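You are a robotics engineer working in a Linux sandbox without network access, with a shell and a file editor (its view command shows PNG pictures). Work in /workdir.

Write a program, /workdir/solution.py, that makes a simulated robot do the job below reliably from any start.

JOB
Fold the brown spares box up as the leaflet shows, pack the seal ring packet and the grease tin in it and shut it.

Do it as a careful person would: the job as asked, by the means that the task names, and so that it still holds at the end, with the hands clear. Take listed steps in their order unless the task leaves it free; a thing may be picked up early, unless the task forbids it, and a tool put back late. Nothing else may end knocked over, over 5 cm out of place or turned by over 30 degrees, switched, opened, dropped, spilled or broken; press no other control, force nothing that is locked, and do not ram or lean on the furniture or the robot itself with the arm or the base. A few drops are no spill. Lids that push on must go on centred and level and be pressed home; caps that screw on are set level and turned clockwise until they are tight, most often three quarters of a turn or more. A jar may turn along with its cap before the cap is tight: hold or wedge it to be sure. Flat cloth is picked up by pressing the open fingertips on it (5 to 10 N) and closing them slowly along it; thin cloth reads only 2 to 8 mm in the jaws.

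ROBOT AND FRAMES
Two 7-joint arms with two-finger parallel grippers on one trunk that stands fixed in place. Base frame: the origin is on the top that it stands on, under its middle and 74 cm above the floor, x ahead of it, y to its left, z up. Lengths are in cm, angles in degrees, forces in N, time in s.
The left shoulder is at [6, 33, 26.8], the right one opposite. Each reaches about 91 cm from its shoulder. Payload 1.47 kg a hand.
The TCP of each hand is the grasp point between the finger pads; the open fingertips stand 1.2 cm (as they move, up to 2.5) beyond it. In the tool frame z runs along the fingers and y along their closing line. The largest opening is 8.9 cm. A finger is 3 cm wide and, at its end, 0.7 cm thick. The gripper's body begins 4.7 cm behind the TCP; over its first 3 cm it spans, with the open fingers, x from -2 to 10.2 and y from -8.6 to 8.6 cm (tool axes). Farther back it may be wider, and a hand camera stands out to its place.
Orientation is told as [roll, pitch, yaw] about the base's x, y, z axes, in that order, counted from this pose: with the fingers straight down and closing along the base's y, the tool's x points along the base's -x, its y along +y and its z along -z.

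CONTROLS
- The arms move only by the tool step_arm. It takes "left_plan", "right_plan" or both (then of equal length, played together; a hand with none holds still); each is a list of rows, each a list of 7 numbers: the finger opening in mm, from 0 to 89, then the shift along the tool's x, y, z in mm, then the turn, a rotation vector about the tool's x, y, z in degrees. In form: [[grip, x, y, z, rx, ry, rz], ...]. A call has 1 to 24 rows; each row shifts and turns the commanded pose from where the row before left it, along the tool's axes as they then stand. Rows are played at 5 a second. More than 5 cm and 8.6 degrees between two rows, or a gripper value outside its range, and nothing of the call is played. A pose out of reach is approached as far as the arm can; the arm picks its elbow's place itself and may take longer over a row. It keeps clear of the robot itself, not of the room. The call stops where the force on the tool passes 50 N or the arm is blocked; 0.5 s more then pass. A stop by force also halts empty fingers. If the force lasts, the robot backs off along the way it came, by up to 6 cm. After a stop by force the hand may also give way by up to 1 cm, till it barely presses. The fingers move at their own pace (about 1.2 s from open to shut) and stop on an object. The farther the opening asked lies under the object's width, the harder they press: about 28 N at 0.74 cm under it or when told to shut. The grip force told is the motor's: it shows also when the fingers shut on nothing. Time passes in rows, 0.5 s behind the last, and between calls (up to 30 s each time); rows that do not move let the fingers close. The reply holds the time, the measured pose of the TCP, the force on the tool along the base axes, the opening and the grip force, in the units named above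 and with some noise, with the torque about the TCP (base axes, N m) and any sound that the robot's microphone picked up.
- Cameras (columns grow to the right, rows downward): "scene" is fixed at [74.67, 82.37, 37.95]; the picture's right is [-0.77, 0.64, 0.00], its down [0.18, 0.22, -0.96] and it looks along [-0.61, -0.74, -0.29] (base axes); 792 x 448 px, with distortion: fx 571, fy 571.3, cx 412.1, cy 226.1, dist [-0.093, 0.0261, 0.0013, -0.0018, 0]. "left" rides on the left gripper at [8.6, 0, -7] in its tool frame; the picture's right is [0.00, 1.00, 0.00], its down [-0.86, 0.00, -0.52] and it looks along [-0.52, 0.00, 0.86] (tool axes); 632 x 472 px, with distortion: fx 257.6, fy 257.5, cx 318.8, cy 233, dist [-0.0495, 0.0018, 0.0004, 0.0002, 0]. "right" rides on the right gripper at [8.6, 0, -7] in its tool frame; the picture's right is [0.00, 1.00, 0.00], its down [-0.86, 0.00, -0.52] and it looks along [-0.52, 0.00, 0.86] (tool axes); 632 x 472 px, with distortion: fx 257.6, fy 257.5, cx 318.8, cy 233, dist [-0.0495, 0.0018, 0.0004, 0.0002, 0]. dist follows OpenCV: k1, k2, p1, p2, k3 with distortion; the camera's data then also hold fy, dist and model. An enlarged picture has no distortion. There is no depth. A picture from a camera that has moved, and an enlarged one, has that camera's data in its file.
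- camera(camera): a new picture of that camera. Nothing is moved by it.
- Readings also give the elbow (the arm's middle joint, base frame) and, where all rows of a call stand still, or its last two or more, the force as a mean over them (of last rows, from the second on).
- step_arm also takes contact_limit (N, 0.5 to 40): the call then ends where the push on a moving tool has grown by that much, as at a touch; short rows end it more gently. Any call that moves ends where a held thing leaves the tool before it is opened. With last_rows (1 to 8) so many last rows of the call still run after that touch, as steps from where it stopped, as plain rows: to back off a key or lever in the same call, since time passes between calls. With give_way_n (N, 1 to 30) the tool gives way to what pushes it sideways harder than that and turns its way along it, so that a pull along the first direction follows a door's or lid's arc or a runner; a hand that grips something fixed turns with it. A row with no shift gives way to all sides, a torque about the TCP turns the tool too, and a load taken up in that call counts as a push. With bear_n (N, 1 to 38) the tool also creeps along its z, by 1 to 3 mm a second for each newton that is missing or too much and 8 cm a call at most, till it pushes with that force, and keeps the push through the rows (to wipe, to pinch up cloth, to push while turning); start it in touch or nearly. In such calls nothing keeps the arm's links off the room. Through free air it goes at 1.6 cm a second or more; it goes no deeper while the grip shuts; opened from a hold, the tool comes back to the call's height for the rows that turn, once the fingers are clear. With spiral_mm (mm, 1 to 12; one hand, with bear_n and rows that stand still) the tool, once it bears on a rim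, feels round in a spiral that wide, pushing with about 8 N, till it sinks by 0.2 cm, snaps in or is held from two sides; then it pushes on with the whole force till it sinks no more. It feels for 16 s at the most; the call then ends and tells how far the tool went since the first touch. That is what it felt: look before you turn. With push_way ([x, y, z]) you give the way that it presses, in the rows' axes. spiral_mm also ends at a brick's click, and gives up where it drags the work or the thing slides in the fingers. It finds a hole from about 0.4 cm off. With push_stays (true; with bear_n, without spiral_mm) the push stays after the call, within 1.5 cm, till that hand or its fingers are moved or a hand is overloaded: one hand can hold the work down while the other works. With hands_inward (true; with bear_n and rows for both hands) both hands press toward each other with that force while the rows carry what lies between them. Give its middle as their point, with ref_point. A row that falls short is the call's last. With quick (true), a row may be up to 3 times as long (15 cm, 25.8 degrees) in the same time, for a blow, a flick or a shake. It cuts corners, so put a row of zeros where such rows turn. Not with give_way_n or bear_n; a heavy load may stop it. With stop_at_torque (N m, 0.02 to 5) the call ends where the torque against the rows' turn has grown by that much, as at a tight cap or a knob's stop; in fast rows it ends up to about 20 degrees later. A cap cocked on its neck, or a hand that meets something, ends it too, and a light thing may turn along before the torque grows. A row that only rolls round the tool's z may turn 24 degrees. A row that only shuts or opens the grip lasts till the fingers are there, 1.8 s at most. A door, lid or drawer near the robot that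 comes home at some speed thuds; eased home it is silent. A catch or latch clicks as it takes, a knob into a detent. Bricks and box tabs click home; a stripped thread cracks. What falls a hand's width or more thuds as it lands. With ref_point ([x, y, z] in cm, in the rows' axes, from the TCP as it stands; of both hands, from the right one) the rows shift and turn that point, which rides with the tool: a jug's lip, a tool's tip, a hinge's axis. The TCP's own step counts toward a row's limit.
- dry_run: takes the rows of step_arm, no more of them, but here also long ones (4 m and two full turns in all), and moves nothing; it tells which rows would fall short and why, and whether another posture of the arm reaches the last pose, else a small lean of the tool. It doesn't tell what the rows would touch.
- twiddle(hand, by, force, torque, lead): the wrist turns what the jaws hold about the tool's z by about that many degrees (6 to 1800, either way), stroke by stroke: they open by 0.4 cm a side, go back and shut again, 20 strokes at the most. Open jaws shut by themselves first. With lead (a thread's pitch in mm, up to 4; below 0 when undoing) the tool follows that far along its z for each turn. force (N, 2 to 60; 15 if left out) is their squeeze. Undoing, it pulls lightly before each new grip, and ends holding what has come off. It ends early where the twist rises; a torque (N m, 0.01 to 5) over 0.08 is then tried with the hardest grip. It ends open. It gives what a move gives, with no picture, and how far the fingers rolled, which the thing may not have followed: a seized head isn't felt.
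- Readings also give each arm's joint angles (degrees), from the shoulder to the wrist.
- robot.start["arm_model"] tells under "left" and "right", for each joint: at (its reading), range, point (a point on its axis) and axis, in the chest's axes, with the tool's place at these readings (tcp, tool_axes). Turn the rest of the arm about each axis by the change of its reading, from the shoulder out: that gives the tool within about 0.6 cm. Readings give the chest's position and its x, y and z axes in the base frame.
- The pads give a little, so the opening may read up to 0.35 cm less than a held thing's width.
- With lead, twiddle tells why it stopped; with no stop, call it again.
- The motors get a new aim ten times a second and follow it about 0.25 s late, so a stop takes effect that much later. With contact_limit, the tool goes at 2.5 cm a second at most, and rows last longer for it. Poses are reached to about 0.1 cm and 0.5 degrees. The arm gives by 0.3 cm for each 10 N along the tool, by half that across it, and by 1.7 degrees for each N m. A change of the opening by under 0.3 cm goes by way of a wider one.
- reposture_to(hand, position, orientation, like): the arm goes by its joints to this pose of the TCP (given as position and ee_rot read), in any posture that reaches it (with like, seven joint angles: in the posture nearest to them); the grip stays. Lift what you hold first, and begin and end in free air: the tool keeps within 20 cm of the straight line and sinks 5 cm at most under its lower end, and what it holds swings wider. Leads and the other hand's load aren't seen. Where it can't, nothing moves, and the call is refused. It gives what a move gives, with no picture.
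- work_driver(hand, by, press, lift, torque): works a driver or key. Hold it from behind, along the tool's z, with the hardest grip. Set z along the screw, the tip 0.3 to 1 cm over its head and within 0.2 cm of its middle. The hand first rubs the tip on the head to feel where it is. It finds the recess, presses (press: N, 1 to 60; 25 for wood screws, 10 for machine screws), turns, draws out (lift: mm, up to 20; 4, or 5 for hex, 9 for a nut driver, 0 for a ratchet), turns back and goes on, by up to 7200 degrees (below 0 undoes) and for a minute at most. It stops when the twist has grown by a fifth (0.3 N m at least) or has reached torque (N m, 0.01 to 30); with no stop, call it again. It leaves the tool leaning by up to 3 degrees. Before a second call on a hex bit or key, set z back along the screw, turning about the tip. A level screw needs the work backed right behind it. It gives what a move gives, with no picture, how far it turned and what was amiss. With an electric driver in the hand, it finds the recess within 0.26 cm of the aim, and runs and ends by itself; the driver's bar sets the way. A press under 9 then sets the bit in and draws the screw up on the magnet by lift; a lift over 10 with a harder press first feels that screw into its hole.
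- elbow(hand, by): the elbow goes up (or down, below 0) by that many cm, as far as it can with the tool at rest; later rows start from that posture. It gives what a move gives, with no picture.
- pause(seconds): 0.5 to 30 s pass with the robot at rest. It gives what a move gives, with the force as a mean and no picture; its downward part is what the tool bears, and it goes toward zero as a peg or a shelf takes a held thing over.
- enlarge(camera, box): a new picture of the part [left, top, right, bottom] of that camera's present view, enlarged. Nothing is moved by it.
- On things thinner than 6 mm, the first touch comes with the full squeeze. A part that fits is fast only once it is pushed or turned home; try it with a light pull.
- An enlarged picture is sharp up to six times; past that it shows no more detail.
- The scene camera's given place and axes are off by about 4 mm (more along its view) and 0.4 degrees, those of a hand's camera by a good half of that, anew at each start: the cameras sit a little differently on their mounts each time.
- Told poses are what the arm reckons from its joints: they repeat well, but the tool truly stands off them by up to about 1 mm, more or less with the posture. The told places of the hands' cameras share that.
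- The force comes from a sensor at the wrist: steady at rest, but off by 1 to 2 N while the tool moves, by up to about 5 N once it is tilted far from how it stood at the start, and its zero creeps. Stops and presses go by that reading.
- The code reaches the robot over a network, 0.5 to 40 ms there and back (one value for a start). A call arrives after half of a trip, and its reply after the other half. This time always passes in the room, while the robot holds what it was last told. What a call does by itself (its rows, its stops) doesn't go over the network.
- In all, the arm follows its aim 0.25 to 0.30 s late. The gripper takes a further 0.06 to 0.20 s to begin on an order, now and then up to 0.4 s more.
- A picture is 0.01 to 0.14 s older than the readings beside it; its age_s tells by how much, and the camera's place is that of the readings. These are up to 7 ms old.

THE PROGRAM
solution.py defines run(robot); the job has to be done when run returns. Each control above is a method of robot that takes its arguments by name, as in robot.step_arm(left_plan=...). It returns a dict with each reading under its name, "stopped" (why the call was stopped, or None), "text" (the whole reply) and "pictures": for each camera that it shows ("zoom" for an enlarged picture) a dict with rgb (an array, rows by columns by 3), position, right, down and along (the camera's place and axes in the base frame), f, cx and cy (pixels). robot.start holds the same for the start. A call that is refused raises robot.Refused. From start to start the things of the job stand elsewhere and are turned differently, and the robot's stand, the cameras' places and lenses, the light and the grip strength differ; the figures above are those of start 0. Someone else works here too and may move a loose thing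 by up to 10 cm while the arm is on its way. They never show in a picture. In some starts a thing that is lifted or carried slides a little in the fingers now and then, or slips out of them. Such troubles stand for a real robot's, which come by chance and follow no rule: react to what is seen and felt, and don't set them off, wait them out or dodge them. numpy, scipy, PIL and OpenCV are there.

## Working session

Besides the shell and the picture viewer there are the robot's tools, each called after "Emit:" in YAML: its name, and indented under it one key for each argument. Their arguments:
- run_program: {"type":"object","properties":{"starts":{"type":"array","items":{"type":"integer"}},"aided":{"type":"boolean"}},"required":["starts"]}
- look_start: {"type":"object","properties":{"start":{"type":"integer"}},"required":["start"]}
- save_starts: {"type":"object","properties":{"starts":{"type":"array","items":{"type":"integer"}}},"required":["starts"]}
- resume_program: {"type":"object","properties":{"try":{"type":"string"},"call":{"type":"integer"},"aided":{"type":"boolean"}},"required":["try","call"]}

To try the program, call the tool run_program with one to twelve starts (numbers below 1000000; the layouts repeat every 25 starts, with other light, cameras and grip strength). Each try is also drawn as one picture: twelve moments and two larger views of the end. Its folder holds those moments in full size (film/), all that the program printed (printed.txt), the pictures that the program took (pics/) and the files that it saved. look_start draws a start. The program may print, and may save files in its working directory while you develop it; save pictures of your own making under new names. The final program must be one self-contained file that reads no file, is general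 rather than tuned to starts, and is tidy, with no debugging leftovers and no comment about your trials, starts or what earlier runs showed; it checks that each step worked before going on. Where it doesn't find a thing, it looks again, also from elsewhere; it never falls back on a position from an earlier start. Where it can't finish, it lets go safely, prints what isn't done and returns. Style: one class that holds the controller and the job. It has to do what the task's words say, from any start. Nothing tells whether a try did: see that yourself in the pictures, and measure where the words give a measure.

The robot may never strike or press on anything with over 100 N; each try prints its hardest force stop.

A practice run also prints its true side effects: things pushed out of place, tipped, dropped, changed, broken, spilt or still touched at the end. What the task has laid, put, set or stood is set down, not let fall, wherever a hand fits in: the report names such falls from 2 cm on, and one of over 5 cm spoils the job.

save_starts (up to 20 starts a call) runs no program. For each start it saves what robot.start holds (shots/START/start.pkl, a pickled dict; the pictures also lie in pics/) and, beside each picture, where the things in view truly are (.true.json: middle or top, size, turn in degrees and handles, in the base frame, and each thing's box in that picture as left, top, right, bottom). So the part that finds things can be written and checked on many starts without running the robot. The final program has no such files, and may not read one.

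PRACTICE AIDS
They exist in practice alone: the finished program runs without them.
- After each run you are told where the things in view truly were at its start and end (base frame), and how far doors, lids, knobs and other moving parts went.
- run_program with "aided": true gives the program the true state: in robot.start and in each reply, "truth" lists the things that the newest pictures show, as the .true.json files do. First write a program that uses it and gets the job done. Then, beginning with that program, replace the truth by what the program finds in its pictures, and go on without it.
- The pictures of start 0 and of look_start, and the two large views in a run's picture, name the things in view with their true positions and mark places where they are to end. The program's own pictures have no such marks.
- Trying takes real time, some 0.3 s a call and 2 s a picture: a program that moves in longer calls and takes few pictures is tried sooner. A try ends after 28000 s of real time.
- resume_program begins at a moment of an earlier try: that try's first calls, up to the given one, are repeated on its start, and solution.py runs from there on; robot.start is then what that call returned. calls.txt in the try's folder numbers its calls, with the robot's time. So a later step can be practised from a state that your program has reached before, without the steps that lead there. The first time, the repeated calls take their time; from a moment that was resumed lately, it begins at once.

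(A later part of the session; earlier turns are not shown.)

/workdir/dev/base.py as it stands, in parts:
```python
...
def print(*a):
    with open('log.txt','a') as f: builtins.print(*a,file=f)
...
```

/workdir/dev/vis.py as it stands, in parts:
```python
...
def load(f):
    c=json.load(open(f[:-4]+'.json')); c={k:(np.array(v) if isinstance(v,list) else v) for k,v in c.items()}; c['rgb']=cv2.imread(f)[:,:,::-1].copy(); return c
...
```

```bash
cd /workdir
cat > dev/kin.py <<'E'
import numpy as np, pickle
from scipy.spatial.transform import Rotation as Rot
np.set_printoptions(precision=2,suppress=True,linewidth=160)
S=pickle.load(open('/workdir/shots/0/start.pkl','rb'))
class Arm:
    def __init__(s,start,h):
        m=start['arm_model'][h]; s.h=h
        s.at=np.array(m['at']); s.rng=np.array(m['range']); s.pt=np.array(m['point'])+start['chest position']; s.ax=np.array(m['axis']); s.ax/=np.linalg.norm(s.ax,axis=1)[:,None]
        s.tcp=np.array(m['tcp'])+start['chest position']; s.R=np.array(m['tool_axes']).T
    def frames(s,q):
        q=np.atleast_2d(q); n=len(q); R=np.tile(np.eye(3),(n,1,1)); t=np.zeros((n,3)); out=[]
        for j in range(7):
            Rj=Rot.from_rotvec(np.radians(q[:,j]-s.at[j])[:,None]*s.ax[j]).as_matrix(); tj=s.pt[j]-Rj@s.pt[j]
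            t=t+np.einsum('nij,nj->ni',R,tj); R=R@Rj; out.append((R,t))
        return out
    def fk(s,q):
        F=s.frames(q); P=np.stack([R@s.pt[j]+t for j,(R,t) in enumerate(F)],1); A=np.stack([R@s.ax[j] for j,(R,t) in enumerate(F)],1)
        R,t=F[-1]; return R@s.tcp+t,R@s.R,P,A
    def jac(s,q):
        p,R,P,A=s.fk(q); return p,R,np.concatenate([np.cross(A,p[:,None]-P)/30,A],2).transpose(0,2,1)
    def ik(s,p,R,q,it=30):
        q=np.atleast_2d(np.array(q,float))
        for _ in range(it):
            p1,R1,J=s.jac(q); e=np.concatenate([(p-p1)/30,Rot.from_matrix(R@R1.transpose(0,2,1)).as_rotvec()],1)
            d=np.degrees(np.einsum('nij,ni->nj',J,np.linalg.solve(J@J.transpose(0,2,1)+1e-4*np.eye(6),e[...,None])[...,0]))
            q=np.clip(q+d/np.maximum(1,abs(d).max(1,keepdims=True)/20),*s.rng.T)
        return q,np.linalg.norm(e,axis=1)
if __name__=='__main__':
    for h in ('left','right'):
        a=Arm(S,h); p,R,P,A=a.fk(np.zeros(7)); print(p,R[0].ravel()); print(np.c_[P[0],A[0]])
    q=np.array([-13.0, -8.2, 58.4, 145.8, 13.4, 41.4, 125.9]); p,R,_,_=a.fk(q); print(p)
    for k in range(40): q,e=a.ik(p[0]-[0,0,.2*(k+1)],R[0],q,3)
    print(q,'vs [-9.2, 14.9, 50.3, 147.4, -21.5, 26.8, 151.2]')
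    q=np.array([-22.1, -23.4, 62.5, 146.8, 30.2, 52.8, 110.1]); p,R,_,_=a.fk(q); print(p)
    for k in range(50): q,e=a.ik(p[0]-[0,0,.2*(k+1)],R[0],q,3)
    print(q,'vs [-72.0, -14.2, 117.4, 150.2, 33.1, 31.0, 108.9]')
E
python3 dev/kin.py
```

```text
[[ -4.1   33.   115.05]] [-1.  0. -0. -0. -1. -0. -0. -0.  1.]
[[  6.01  33.    26.81   0.     0.    -1.  ]
 [  6.01  33.    26.81  -0.     1.     0.  ]
 [  6.01  33.    56.11   0.     0.    -1.  ]
 [ 11.26  32.99  56.12  -0.     1.    -0.  ]
 [  3.51  33.    90.37   0.    -0.    -1.  ]
 [  3.51  33.    90.37   0.     1.     0.  ]
 [ -4.09  33.   100.07   0.     0.    -1.  ]]
[[ -4.09 -33.   115.04]] [-1.  0.  0. -0. -1.  0.  0.  0.  1.]
[[  6.01 -33.    26.81   0.     0.     1.  ]
 [  6.01 -33.    26.81  -0.     1.    -0.  ]
 [  6.01 -33.    56.11   0.     0.     1.  ]
 [ 11.26 -32.99  56.11  -0.     1.     0.  ]
 [  3.51 -33.    90.36   0.    -0.     1.  ]
 [  3.51 -33.    90.36  -0.     1.    -0.  ]
 [ -4.09 -33.   100.06   0.     0.     1.  ]]
[[31.85 -6.52  9.43]]
[[ -7.58  14.74  48.99 147.27 -21.24  26.77 151.18]] vs [-9.2, 14.9, 50.3, 147.4, -21.5, 26.8, 151.2]
[[31.46 -9.8  11.67]]
[[-72.59 -14.03 117.81 150.13  32.28  30.84 109.33]] vs [-72.0, -14.2, 117.4, 150.2, 33.1, 31.0, 108.9]
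```

```bash
cd /workdir; ls; ls dev runs; cat dev/base.py; cat dev/e2.py
```

```text
dev
pics
runs
shots
solution.py
start0
dev:
base.py
e1.py
e2.py
kin.py
l
vis.py

runs:
003_start16
004_start16
005_start10
006_start10
007_start14
008_start20
009_start20
010_start20
011_start20
012_start20
013_start20
import numpy as np, cv2, pickle, time, os
from scipy.spatial.transform import Rotation as Rot
np.set_printoptions(precision=2, suppress=True, linewidth=160)
R0 = np.diag([-1., 1., -1.])
def rpy(r, p, y): return Rot.from_euler('xyz', [r, p, y], degrees=True).as_matrix() @ R0
def to_rpy(R): return Rot.from_matrix(R @ R0).as_euler('xyz', degrees=True)
def rot(axis, deg): 
    a=np.asarray(axis,float); return Rot.from_rotvec(a/np.linalg.norm(a)*np.radians(deg)).as_matrix()
def V(*a): return np.array(a, float)
class B:
    def __init__(s, robot):
        s.r = robot; s.last = robot.start
        s.p = {}; s.R = {}; s.g = {}
        for h in ('left', 'right'):
            s.sync(h); s.g[h] = min(89, max(0, s.last[h + '_opening'] * 10))
    def sync(s, h):
        s.p[h] = V(*s.last[h + '_position']); s.R[h] = rpy(*s.last[h + '_ee_rot'])
    def pos(s,h): return V(*s.last[h+'_position'])
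    def F(s,h): return V(*s.last[h+'_contact_force'])
    def line(s, h, p=None, R=None, g=None, v=4.5, w=8, start=None):
        p0, R0_, g0 = start or (s.p[h], s.R[h], s.g[h])
        p = p0 if p is None else V(*p); R = R0_ if R is None else R; g = g0 if g is None else g
        rv = Rot.from_matrix(R0_.T @ R).as_rotvec()
        n = int(max(1, np.ceil(np.linalg.norm(p - p0) / v), np.ceil(np.degrees(np.linalg.norm(rv)) / w)))
        return [(p0 + (p - p0) * k / n, R0_ @ Rot.from_rotvec(rv * k / n).as_matrix(), g) for k in range(1, n + 1)]
    def play(s, paths, **kw):
        n = max(len(x) for x in paths.values())
        for a in range(0, n, 24):
            plans = {}
            for h, path in paths.items():
                rows = []
                for k in range(a, min(n, a + 24)):
                    p, R, g = path[min(k, len(path) - 1)]
                    rows.append([float(g)] + [float(x) for x in s.R[h].T @ (p - s.p[h]) * 10] + [float(x) for x in Rot.from_matrix(s.R[h].T @ R).as_rotvec(degrees=True)])
                    s.p[h], s.R[h], s.g[h] = p, R, g
                plans[h + '_plan'] = rows
            s.last = s.r.step_arm(**plans, **kw)
            if s.last['stopped'] or 'bear_n' in kw or 'give_way_n' in kw:
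                for h in paths: s.sync(h)
            if s.last['stopped']:
                print('STOP', s.last['stopped'][11:75]); return False
        return True
    def go(s, h, p=None, R=None, g=None, v=4.5, w=8, **kw):
        path=s.line(h, p, R, g, v, w); ok=s.play({h: path}, **kw)
        if not ok and 'held thing' in s.last['stopped']: ok=s.play({h: s.line(h,*path[-1],v,w)}, **kw)
        return ok
    def repo(s, h, p, R, like=None):
        kw = {} if like is None else {'like': [float(x) for x in like]}
        s.last = s.r.reposture_to(hand=h, position=[float(x) for x in p], orientation=[float(x) for x in to_rpy(R)], **kw)
        s.p[h], s.R[h] = V(*p), R
        if s.last['stopped']: print('STOP', s.last['stopped']); s.sync(h)
    def say(s, h, tag=''):
        L = s.last
        print(tag, 't%.1f' % L['t'], h, 'cmd', s.p[h], 'is', L[h + '_position'], L[h + '_ee_rot'], 'F', L[h + '_contact_force'], 'g', L[h + '_opening'], 'q', L[h+'_joint angles'])
    def truth(s, r=None):
        r = r or s.last
        t = r['truth']
        if isinstance(t, dict): t = t.get('things', t)
        return {x['name'].replace('brown spares box', '').strip() or 'box': x for x in t}
    def angles(s, r=None):
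        T = s.truth(r)
        return ' '.join('%s=%.0f' % (''.join(w[0] for w in k.split()).upper(), x['now']) for k, x in sorted(T.items()) if 'now' in x) + (' box %s %s tilt %s' % (T['box']['centre'], T['box']['yaw'], T['box']['tilt']) if 'box' in T else '')
import builtins
def print(*a):
    with open('log.txt','a') as f: builtins.print(*a,file=f)
def frame(b):
    T=b.truth(); c=V(*T['box']['centre']); a=T['box']['yaw']; c[2]=0
    if 'front wall' in T and 'lid' in T:
        d=V(*T['lid']['pivot'])-V(*T['front wall']['pivot']); a=np.degrees(np.arctan2(-d[0],d[1]))
    Rb=rot([0,0,1],a)
    return (lambda u,v,z: c+Rb@V(u,v,z)),a
def ang(b,*names):
    A=b.angles().split(' box')
    return ' '.join(x for x in A[0].split() if (x.split('=')[0] in names or abs(float(x.split('=')[1]))>0.6))+(A[1] if len(A)>1 else '')
def run(robot):
    b = B(robot); t0=time.time()
    W,a=frame(b); b.g['left']=0
    v=-7; tip=V(0,-4.44,1.2)
    def P(u,z,t):
        R=rot([0,0,1],a)@rot([0,1,0],t)@rpy(0,0,90); return W(u,v,z)-R@tip,R,89
    def A(th):
        t=np.radians(th)
        if th<=90: return P(9.15+5.2*np.cos(t),max(.4,5.2*np.sin(t)-1.3),0)
        return P(9.15+3.9*np.cos(t),.15+3.9*np.sin(t),0)
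    cur=18; b.go('right',*P(15,.5,0)); b.go('right',*A(cur))
    for th,back,hold in ((137,60,0),(137,65,3),(137,70,6),(137,70,12),(137,70,25)):
        b.play({'right':[A(x) for x in np.linspace(cur,th,int((th-cur)/10)+2)[1:]]}); print(th,b.F('right'),ang(b))
        if hold: b.last=robot.pause(seconds=hold); print('hold',hold,b.F('right'),ang(b))
        b.play({'right':[A(x) for x in np.linspace(th,back,6)[1:]]}); print(back,b.F('right'),ang(b)); cur=back
    b.last=robot.pause(seconds=20); print(ang(b))
    R=b.R['right']
    def T(u,v,z): return W(u,v,z+2.5),R,0
    b.go('right',b.p['right']+V(0,0,6)); b.go('right',*T(14,-5,8)); b.go('right',g=0)
    for z in (4.9,4.3,3.3,2.3,1.3):
        b.go('right',*T(14,-5,z)); b.go('right',*T(10.3,-5,z),v=1); print('side depth',5.35-z,b.F('right'),ang(b))
    b.go('right',*T(13,-5,3)); b.go('right',*T(12,-13.3,3.2))
    def E(th):
        t=np.radians(th); r=4; o=1.5
        return T(9.15-r*np.sin(t)+o*np.cos(t),-9.3-r*np.cos(t)-o*np.sin(t),3.2)
    cur=0
    for th in (30,60,90,120,150,170,185):
        b.play({'right':[E(x) for x in np.linspace(cur,th,4)[1:]]}); print('ear',th,b.F('right'),ang(b)); cur=th
    b.last=robot.pause(seconds=4); print(ang(b))
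    b.play({'right':[E(x) for x in np.linspace(cur,60,8)[1:]]}); print(ang(b))
    print(time.time()-t0)
```

```bash
cd /workdir; cat dev/kin.py; cat dev/vis.py; cat dev/l; ls shots/20 shots/20/pics; cat shots/20/pics/*scene.true.json | head -150
```

```text
import numpy as np, pickle
from scipy.spatial.transform import Rotation as Rot
np.set_printoptions(precision=2,suppress=True,linewidth=160)
S=pickle.load(open('/workdir/shots/0/start.pkl','rb'))
class Arm:
    def __init__(s,start,h):
        m=start['arm_model'][h]; s.h=h
        s.at=np.array(m['at']); s.rng=np.array(m['range']); s.pt=np.array(m['point'])+start['chest position']; s.ax=np.array(m['axis']); s.ax/=np.linalg.norm(s.ax,axis=1)[:,None]
        s.tcp=np.array(m['tcp'])+start['chest position']; s.R=np.array(m['tool_axes']).T
    def frames(s,q):
        q=np.atleast_2d(q); n=len(q); R=np.tile(np.eye(3),(n,1,1)); t=np.zeros((n,3)); out=[]
        for j in range(7):
            Rj=Rot.from_rotvec(np.radians(q[:,j]-s.at[j])[:,None]*s.ax[j]).as_matrix(); tj=s.pt[j]-Rj@s.pt[j]
            t=t+np.einsum('nij,nj->ni',R,tj); R=R@Rj; out.append((R,t))
        return out
    def fk(s,q):
        F=s.frames(q); P=np.stack([R@s.pt[j]+t for j,(R,t) in enumerate(F)],1); A=np.stack([R@s.ax[j] for j,(R,t) in enumerate(F)],1)
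        R,t=F[-1]; return R@s.tcp+t,R@s.R,P,A
    def jac(s,q):
        p,R,P,A=s.fk(q); return p,R,np.concatenate([np.cross(A,p[:,None]-P)/30,A],2).transpose(0,2,1)
    def ik(s,p,R,q,it=30):
        q=np.atleast_2d(np.array(q,float))
        for _ in range(it):
            p1,R1,J=s.jac(q); e=np.concatenate([(p-p1)/30,Rot.from_matrix(R@R1.transpose(0,2,1)).as_rotvec()],1)
            d=np.degrees(np.einsum('nij,ni->nj',J,np.linalg.solve(J@J.transpose(0,2,1)+1e-4*np.eye(6),e[...,None])[...,0]))
            q=np.clip(q+d/np.maximum(1,abs(d).max(1,keepdims=True)/20),*s.rng.T)
        return q,np.linalg.norm(e,axis=1)
if __name__=='__main__':
    for h in ('left','right'):
        a=Arm(S,h); p,R,P,A=a.fk(np.zeros(7)); print(p,R[0].ravel()); print(np.c_[P[0],A[0]])
    q=np.array([-13.0, -8.2, 58.4, 145.8, 13.4, 41.4, 125.9]); p,R,_,_=a.fk(q); print(p)
    for k in range(40): q,e=a.ik(p[0]-[0,0,.2*(k+1)],R[0],q,3)
    print(q,'vs [-9.2, 14.9, 50.3, 147.4, -21.5, 26.8, 151.2]')
    q=np.array([-22.1, -23.4, 62.5, 146.8, 30.2, 52.8, 110.1]); p,R,_,_=a.fk(q); print(p)
    for k in range(50): q,e=a.ik(p[0]-[0,0,.2*(k+1)],R[0],q,3)
    print(q,'vs [-72.0, -14.2, 117.4, 150.2, 33.1, 31.0, 108.9]')
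import cv2,numpy as np,json,glob,sys
def load(f):
    c=json.load(open(f[:-4]+'.json')); c={k:(np.array(v) if isinstance(v,list) else v) for k,v in c.items()}; c['rgb']=cv2.imread(f)[:,:,::-1].copy(); return c
def proj(c,P):
    d=np.asarray(P,float)-c['position']; z=d@c['along']; x=d@c['right']/z; y=d@c['down']/z
    if c.get('dist') is not None:
        k1,k2,p1,p2,k3=c['dist']; r2=x*x+y*y; k=1+k1*r2+k2*r2*r2
        x,y=x*k+2*p1*x*y+p2*(r2+2*x*x), y*k+p1*(r2+2*y*y)+2*p2*x*y
        z=np.where(r2>4,-1,z)
    return np.stack([x*c['f']+c['cx'],y*c.get('fy',c['f'])+c['cy']],-1),z
def ortho(c,x0,x1,y0,y1,s,z=0.3):
    X,Y=np.meshgrid(np.arange(x0,x1,1/s),np.arange(y0,y1,1/s),indexing='ij')
    uv,d=proj(c,np.stack([X,Y,X*0+z],-1)); uv[d<=0]=-10
    return cv2.remap(c['rgb'],uv[...,0].astype('f'),uv[...,1].astype('f'),cv2.INTER_CUBIC)
def mont(files,out,cols=3,w=632):
    ims=[]
    for f in files:
        a=cv2.imread(f) if isinstance(f,str) else f
        h=int(w*472/632); k=min(w/a.shape[1],h/a.shape[0]); a=cv2.resize(a,None,fx=k,fy=k,interpolation=cv2.INTER_AREA)
        if isinstance(f,str): cv2.putText(a,f.split('/')[-1][:-4],(3,14),0,0.5,(0,255,255),1)
        ims.append(a)
    H=max(a.shape[0] for a in ims); W=max(a.shape[1] for a in ims)
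    ims=[cv2.copyMakeBorder(a,0,H-a.shape[0],0,W-a.shape[1],0) for a in ims]
    while len(ims)%cols: ims.append(ims[0]*0)
    cv2.imwrite(out,np.vstack([np.hstack(ims[i:i+cols]) for i in range(0,len(ims),cols)]))
if __name__=='__main__':
    mont(sys.argv[3:],'/tmp/a.png',int(sys.argv[1]),int(sys.argv[2]))
#!/bin/bash
cd /workdir; cat $(ls -d runs/* | tail -${1:-1} | head -1)/log.txt
shots/20:
pics
start.pkl

shots/20/pics:
000_left.json
000_left.png
000_left.true.json
000_right.json
000_right.png
000_right.true.json
000_scene.json
000_scene.png
000_scene.true.json
{"time_s": 0.0, "things": [{"name": "brown spares box", "centre": [19.4, -10.0, 0.2], "size": [18.3, 19.3, 0.3], "yaw": -2.0, "tilt": 0, "foot_top_z": [0.0, 0.3], "box": [367, 186, 496, 277]}, {"name": "seal ring packet", "centre": [18.4, -51.5, 0.9], "size": [8.5, 5.2, 1.8], "yaw": 145.0, "tilt": 0, "foot_top_z": [0.0, 1.8], "box": [327, 120, 357, 138]}, {"name": "brown spares box inside", "top": [19.4, -9.9, 0.3], "size": [15.6, 15.6], "yaw": -2.0}, {"name": "grease tin", "centre": [25.7, -36.9, 0.9], "size": [5.1, 5.1, 1.8], "yaw": 155.0, "tilt": 0, "foot_top_z": [0.0, 1.8], "box": [328, 158, 351, 177]}, {"name": "brown spares box right back ear", "centre": [31.7, 1.8, 0.2], "handles": [[31.3, 4.1, 0.2]], "moves": "turns", "axis": [1.0, -0.04, 0.0], "pivot": [31.6, -1.1, 0.2], "now": 0.0, "shut_open": [90.0, 0.0], "box": [391, 276, 431, 307]}, {"name": "brown spares box right side", "centre": [31.2, -10.5, 0.2], "moves": "turns", "axis": [-0.04, -1.0, 0.0], "pivot": [28.6, -10.4, 0.2], "now": 0.0, "shut_open": [90.0, 0.0], "box": [343, 216, 415, 288]}, {"name": "brown spares box right lid wing", "centre": [31.1, 14.0, 0.2], "handles": [[32.8, 15.2, 0.2]], "moves": "turns", "axis": [-0.04, -1.0, 0.0], "pivot":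 [29.0, 13.8, 0.2], "now": 0.0, "shut_open": [90.0, 0.0], "box": [428, 297, 496, 377]}, {"name": "brown spares box back wall", "centre": [19.9, 2.3, 0.2], "moves": "turns", "axis": [1.0, -0.04, 0.0], "pivot": [19.8, -0.4, 0.2], "now": -0.0, "shut_open": [90.0, 0.0], "box": [416, 239, 514, 297]}, {"name": "brown spares box right front ear", "centre": [30.8, -22.7, 0.2], "handles": [[30.3, -25.0, 0.2]], "moves": "turns", "axis": [-1.0, 0.04, 0.0], "pivot": [31.0, -19.8, 0.2], "now": -0.0, "shut_open": [90.0, 0.0], "box": [336, 200, 366, 224]}, {"name": "marker pen", "centre": [-15.0, -54.0, 0.9], "size": [13.5, 2.0, 1.8], "yaw": 110.0, "tilt": 0, "foot_top_z": [0.0, 1.8], "box": [444, 87, 463, 99]}, {"name": "parts bin", "centre": [-19.0, -91.0, 6.3], "size": [15.0, 23.5, 12.5], "yaw": 90.0, "tilt": 0, "foot_top_z": [0.0, 12.5], "handles": [[-7.6, -91.0, 6.5]], "box": [355, 49, 369, 59]}, {"name": "brown spares box lid", "centre": [20.3, 14.1, 0.2], "moves": "turns", "axis": [1.0, -0.04, 0.0], "pivot": [20.0, 4.9, 0.2], "now": 0.0, "shut_open": [90.0, 0.0], "box": [433, 257, 581, 375]}]}
```

View /workdir/start0/pics/000_scene.png

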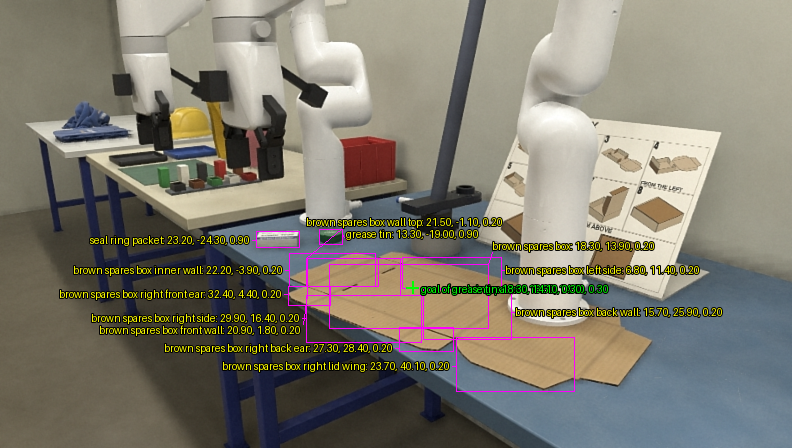

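```bash
cd /workdir; ls runs/003_start16/pics runs/004_start16/pics runs/005_start10/pics runs/006_start10/pics | head -80; python3 dev/vis.py 5 400 shots/{0..24}/pics/000_scene.png
```

```text
runs/003_start16/pics:
000_left.json
000_left.png
000_right.json
000_right.png
000_scene.json
000_scene.png
001_zoom.json
001_zoom.png
002_zoom.json
002_zoom.png
003_zoom.json
003_zoom.png
004_zoom.json
004_zoom.png
005_zoom.json
005_zoom.png
007_right.json
007_right.png
008_zoom.json
008_zoom.png
009_zoom.json
009_zoom.png
010_zoom.json
010_zoom.png
011_zoom.json
011_zoom.png
012_zoom.json
012_zoom.png

runs/004_start16/pics:
000_left.json
000_left.png
000_right.json
000_right.png
000_scene.json
000_scene.png
002_right.json
002_right.png
003_zoom.json
003_zoom.png
004_zoom.json
004_zoom.png
005_zoom.json
005_zoom.png
006_zoom.json
006_zoom.png
007_zoom.json
007_zoom.png
008_zoom.json
008_zoom.png
009_zoom.json
009_zoom.png
010_zoom.json
010_zoom.png
011_zoom.json
011_zoom.png

runs/005_start10/pics:
000_left.json
000_left.png
000_right.json
000_right.png
000_scene.json
000_scene.png
004_left.json
004_left.png
005_zoom.json
005_zoom.png
006_zoom.json
006_zoom.png
007_zoom.json
007_zoom.png
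008_zoom.json
008_zoom.png
011_left.json
011_left.png
012_zoom.json
012_zoom.png
013_zoom.json
```

View /tmp/a.png

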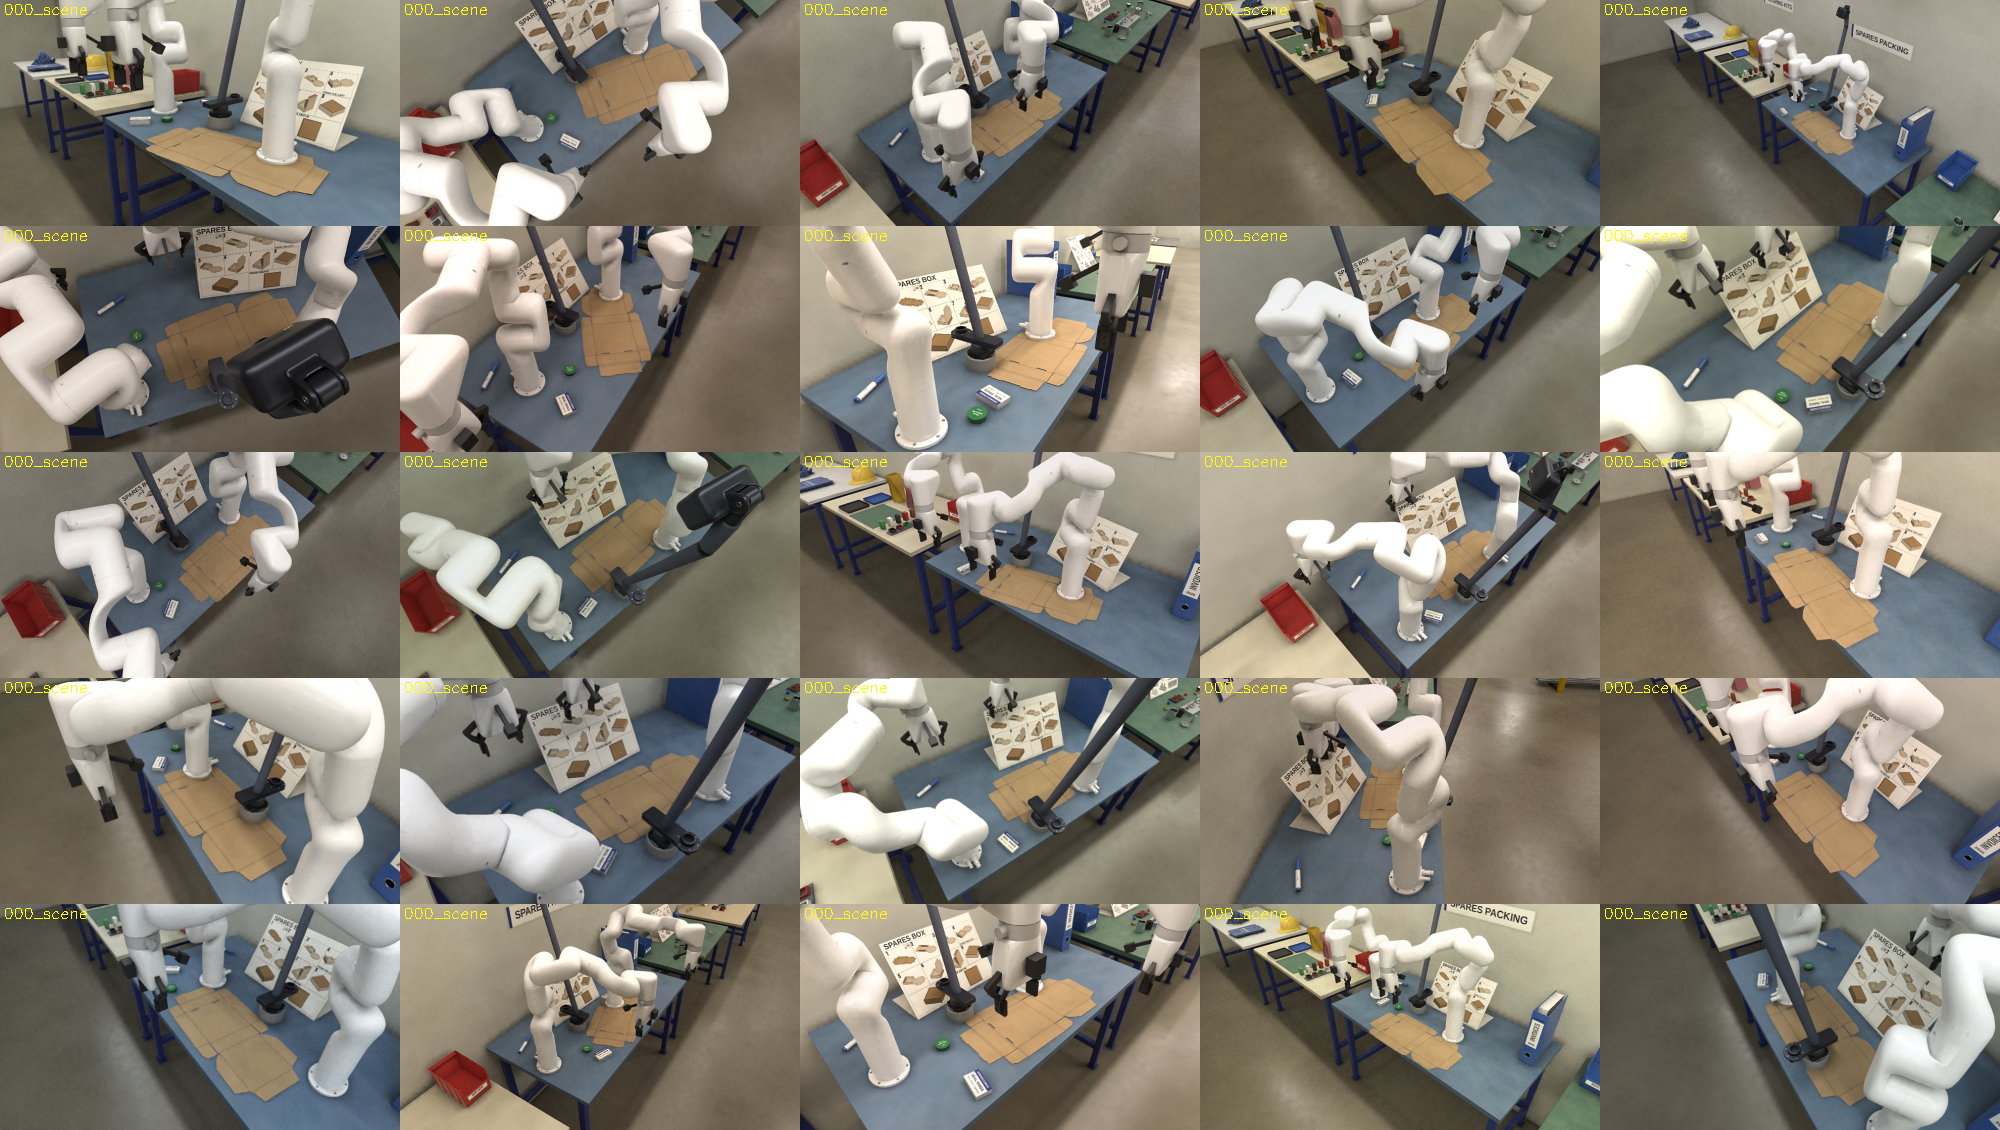

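```bash
cd /workdir; python3 dev/vis.py 3 420 runs/004_start16/pics/0{04,05,06,07,08,09,10,11,12}_zoom.png; python3 - <<'E'
import json,glob
for s in range(25):
    T={}
    for f in glob.glob(f'shots/{s}/pics/*.true.json'):
        for t in json.load(open(f))['things']: T[t['name']]=t
    g=lambda n: (T[n]['centre'][:2],T[n]['yaw']) if n in T else None
    print(s,g('brown spares box'),g('seal ring packet'),g('grease tin'),[ (k,g(k)) for k in T if 'leaf' in k])
E
```

```text
0 ([18.3, 13.9], 12.0) ([23.2, -24.3], -33.0) ([13.3, -19.0], -20.0) []
1 ([18.6, 12.5], -19.0) ([23.1, -23.0], -156.0) ([8.8, -22.2], -108.0) []
2 ([18.3, 0.0], -6.0) ([27.5, -30.2], -175.0) ([17.6, -32.4], 154.0) []
3 ([17.4, 13.3], -10.0) ([20.2, -15.1], -133.0) ([8.2, -23.6], 26.0) []
4 ([19.2, 9.2], -2.0) ([29.8, -21.8], -98.0) ([4.2, -14.0], 108.0) []
5 ([15.9, -1.7], -175.0) ([17.2, 27.0], 19.0) ([28.0, 26.2], -17.0) [('leaflet', ([42.9, -25.5], -99.0))]
6 ([23.1, 5.9], 38.0) ([24.7, -33.9], -33.0) ([16.7, -20.0], -178.0) []
7 ([13.4, 16.4], 2.0) ([13.9, -13.6], 168.0) ([14.7, -22.1], -174.0) []
8 ([17.2, 16.4], 7.0) ([10.9, -20.2], -171.0) ([3.7, -10.4], 94.0) []
9 ([21.0, -11.8], -174.0) ([3.9, 12.1], 53.0) ([15.0, 18.3], -152.0) [('leaflet', ([47.5, -8.3], -89.0))]
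10 ([23.7, 7.5], 1.0) ([24.5, -26.1], 120.0) ([11.6, -23.1], -118.0) []
11 ([17.1, -8.4], -177.0) ([4.1, 18.0], -76.0) ([16.7, 26.1], -47.0) [('leaflet', ([43.8, -10.6], -93.0))]
12 ([17.0, 12.5], 12.0) ([23.8, -17.8], -8.0) None []
13 ([16.5, -7.0], 173.0) ([2.6, 21.1], 29.0) None [('leaflet', ([43.6, -19.4], -95.0))]
14 ([19.7, 12.4], -8.0) ([22.8, -27.3], -96.0) ([15.0, -13.9], -146.0) []
15 ([11.2, -15.7], 2.0) ([18.9, -43.7], 54.0) ([7.6, -53.0], 102.0) []
16 ([20.1, -8.2], 175.0) ([7.4, 17.1], 114.0) ([33.3, 19.6], 16.0) [('leaflet', ([50.0, -9.5], -89.0))]
17 ([17.0, -9.6], 180.0) ([-0.3, 16.5], -168.0) ([17.2, 25.3], -58.0) [('leaflet', ([44.1, -23.5], -94.0))]
18 ([15.2, -12.4], -177.0) ([2.4, 15.1], -104.0) ([14.4, 15.6], -158.0) [('leaflet', ([44.1, -8.8], -102.0))]
19 ([19.4, 16.8], -4.0) ([16.1, -20.3], 100.0) ([2.4, -11.1], 144.0) []
20 ([19.4, -10.0], -2.0) ([18.4, -51.5], 145.0) ([25.7, -36.9], 155.0) []
21 ([17.1, 14.6], 19.0) ([25.9, -12.7], 70.0) ([16.2, -13.8], 51.0) []
22 ([19.3, 12.2], -4.0) ([29.7, -17.1], -14.0) ([9.2, -14.9], 76.0) []
23 ([24.1, 10.0], 1.0) ([11.0, -23.3], -178.0) ([8.5, -10.2], 38.0) []
24 ([7.6, 16.8], -180.0) ([-0.6, 46.9], -115.0) ([22.7, 45.8], -28.0) [('leaflet', ([36.7, 5.4], -90.0))][ WARN:0@0.084] global loadsave.cpp:275 findDecoder imread_('runs/004_start16/pics/012_zoom.png'): can't open/read file: check file path/integrity
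Traceback (most recent call last):
  File "/workdir/dev/vis.py", line 27, in <module>
    mont(sys.argv[3:],'/tmp/a.png',int(sys.argv[1]),int(sys.argv[2]))
    ~~~~^^^^^^^^^^^^^^^^^^^^^^^^^^^^^^^^^^^^^^^^^^^^^^^^^^^^^^^^^^^^^
  File "/workdir/dev/vis.py", line 19, in mont
    h=int(w*472/632); k=min(w/a.shape[1],h/a.shape[0]); a=cv2.resize(a,None,fx=k,fy=k,interpolation=cv2.INTER_AREA)
                              ^^^^^^^
AttributeError: 'NoneType' object has no attribute 'shape'
```

View /tmp/a.png

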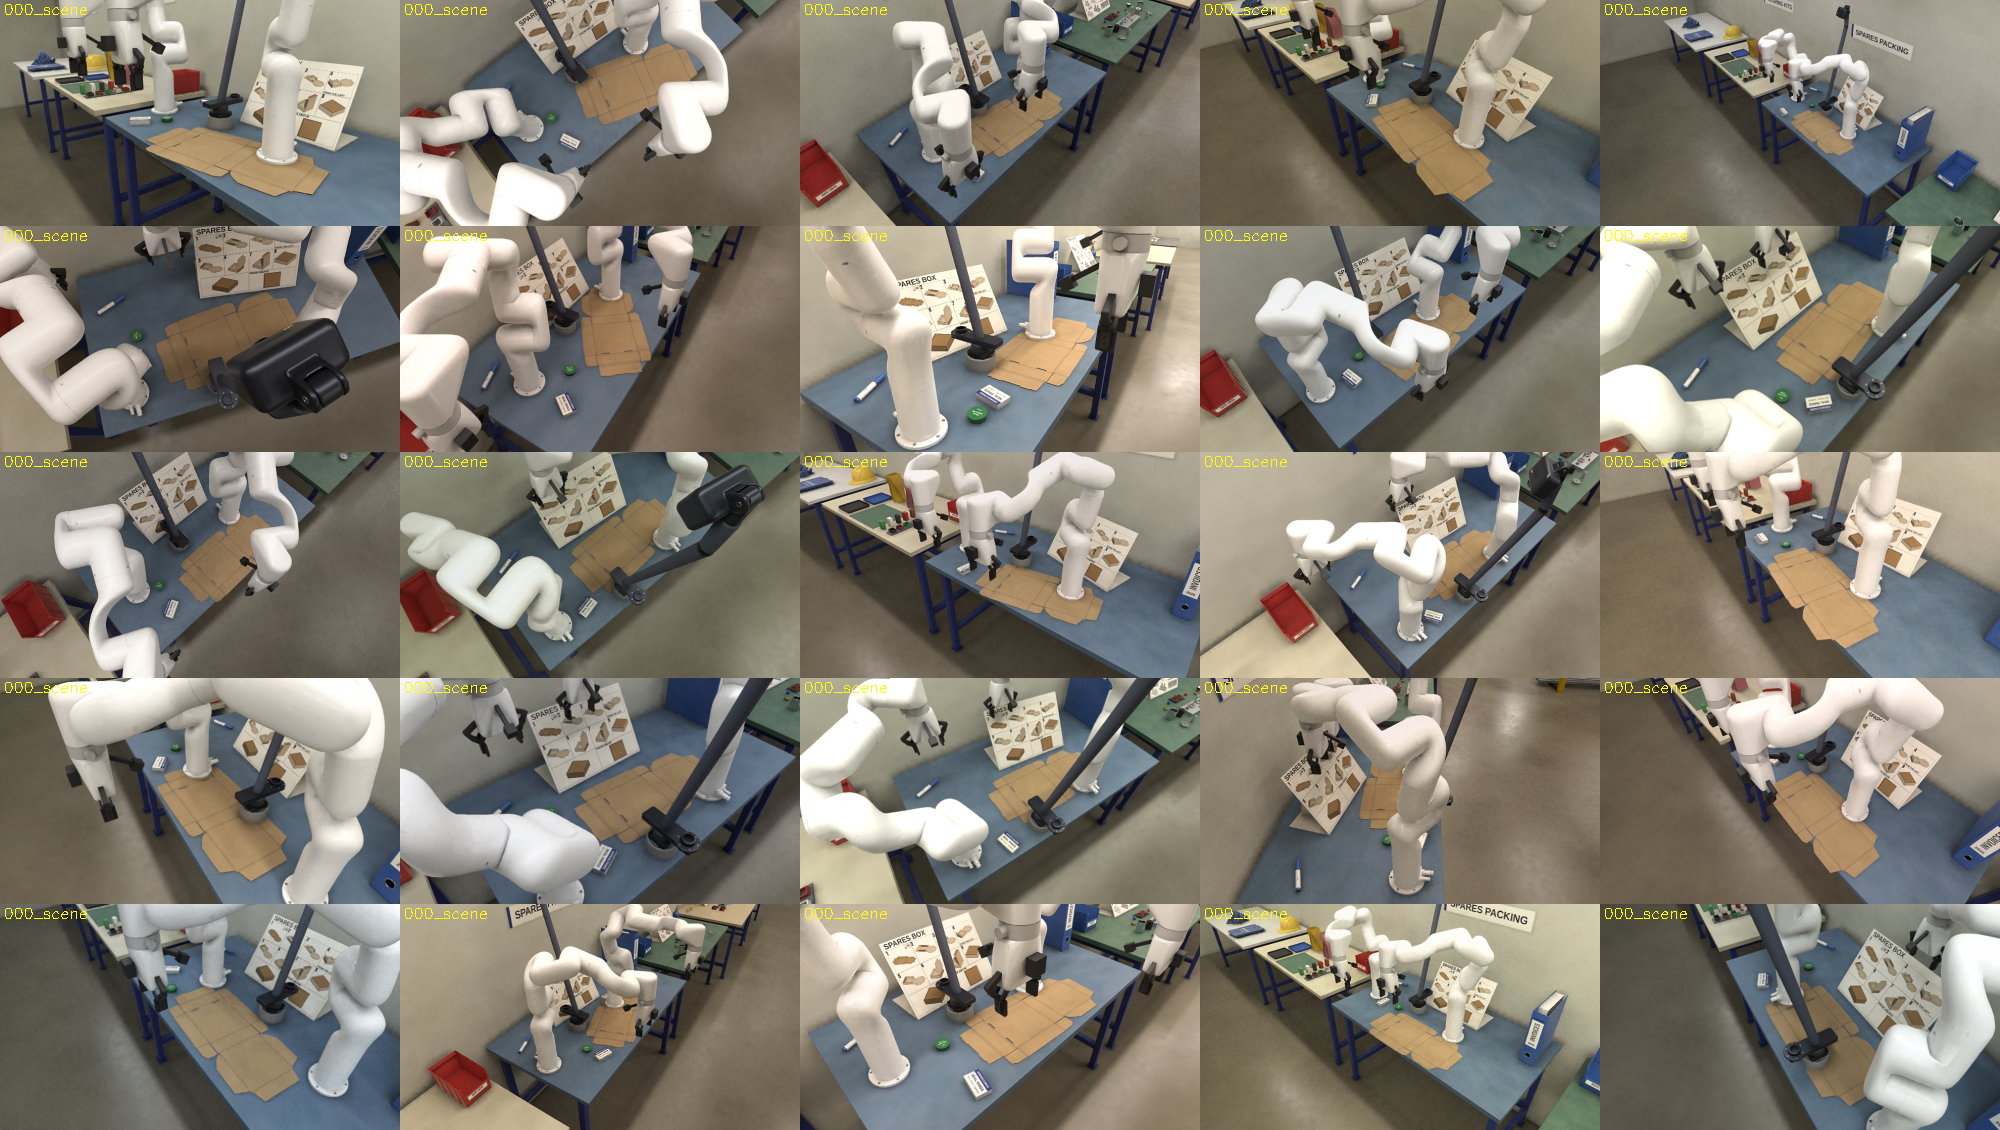

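```bash
cd /workdir; python3 dev/vis.py 3 420 runs/004_start16/pics/0*_zoom.png
```

```text
(no output)
```

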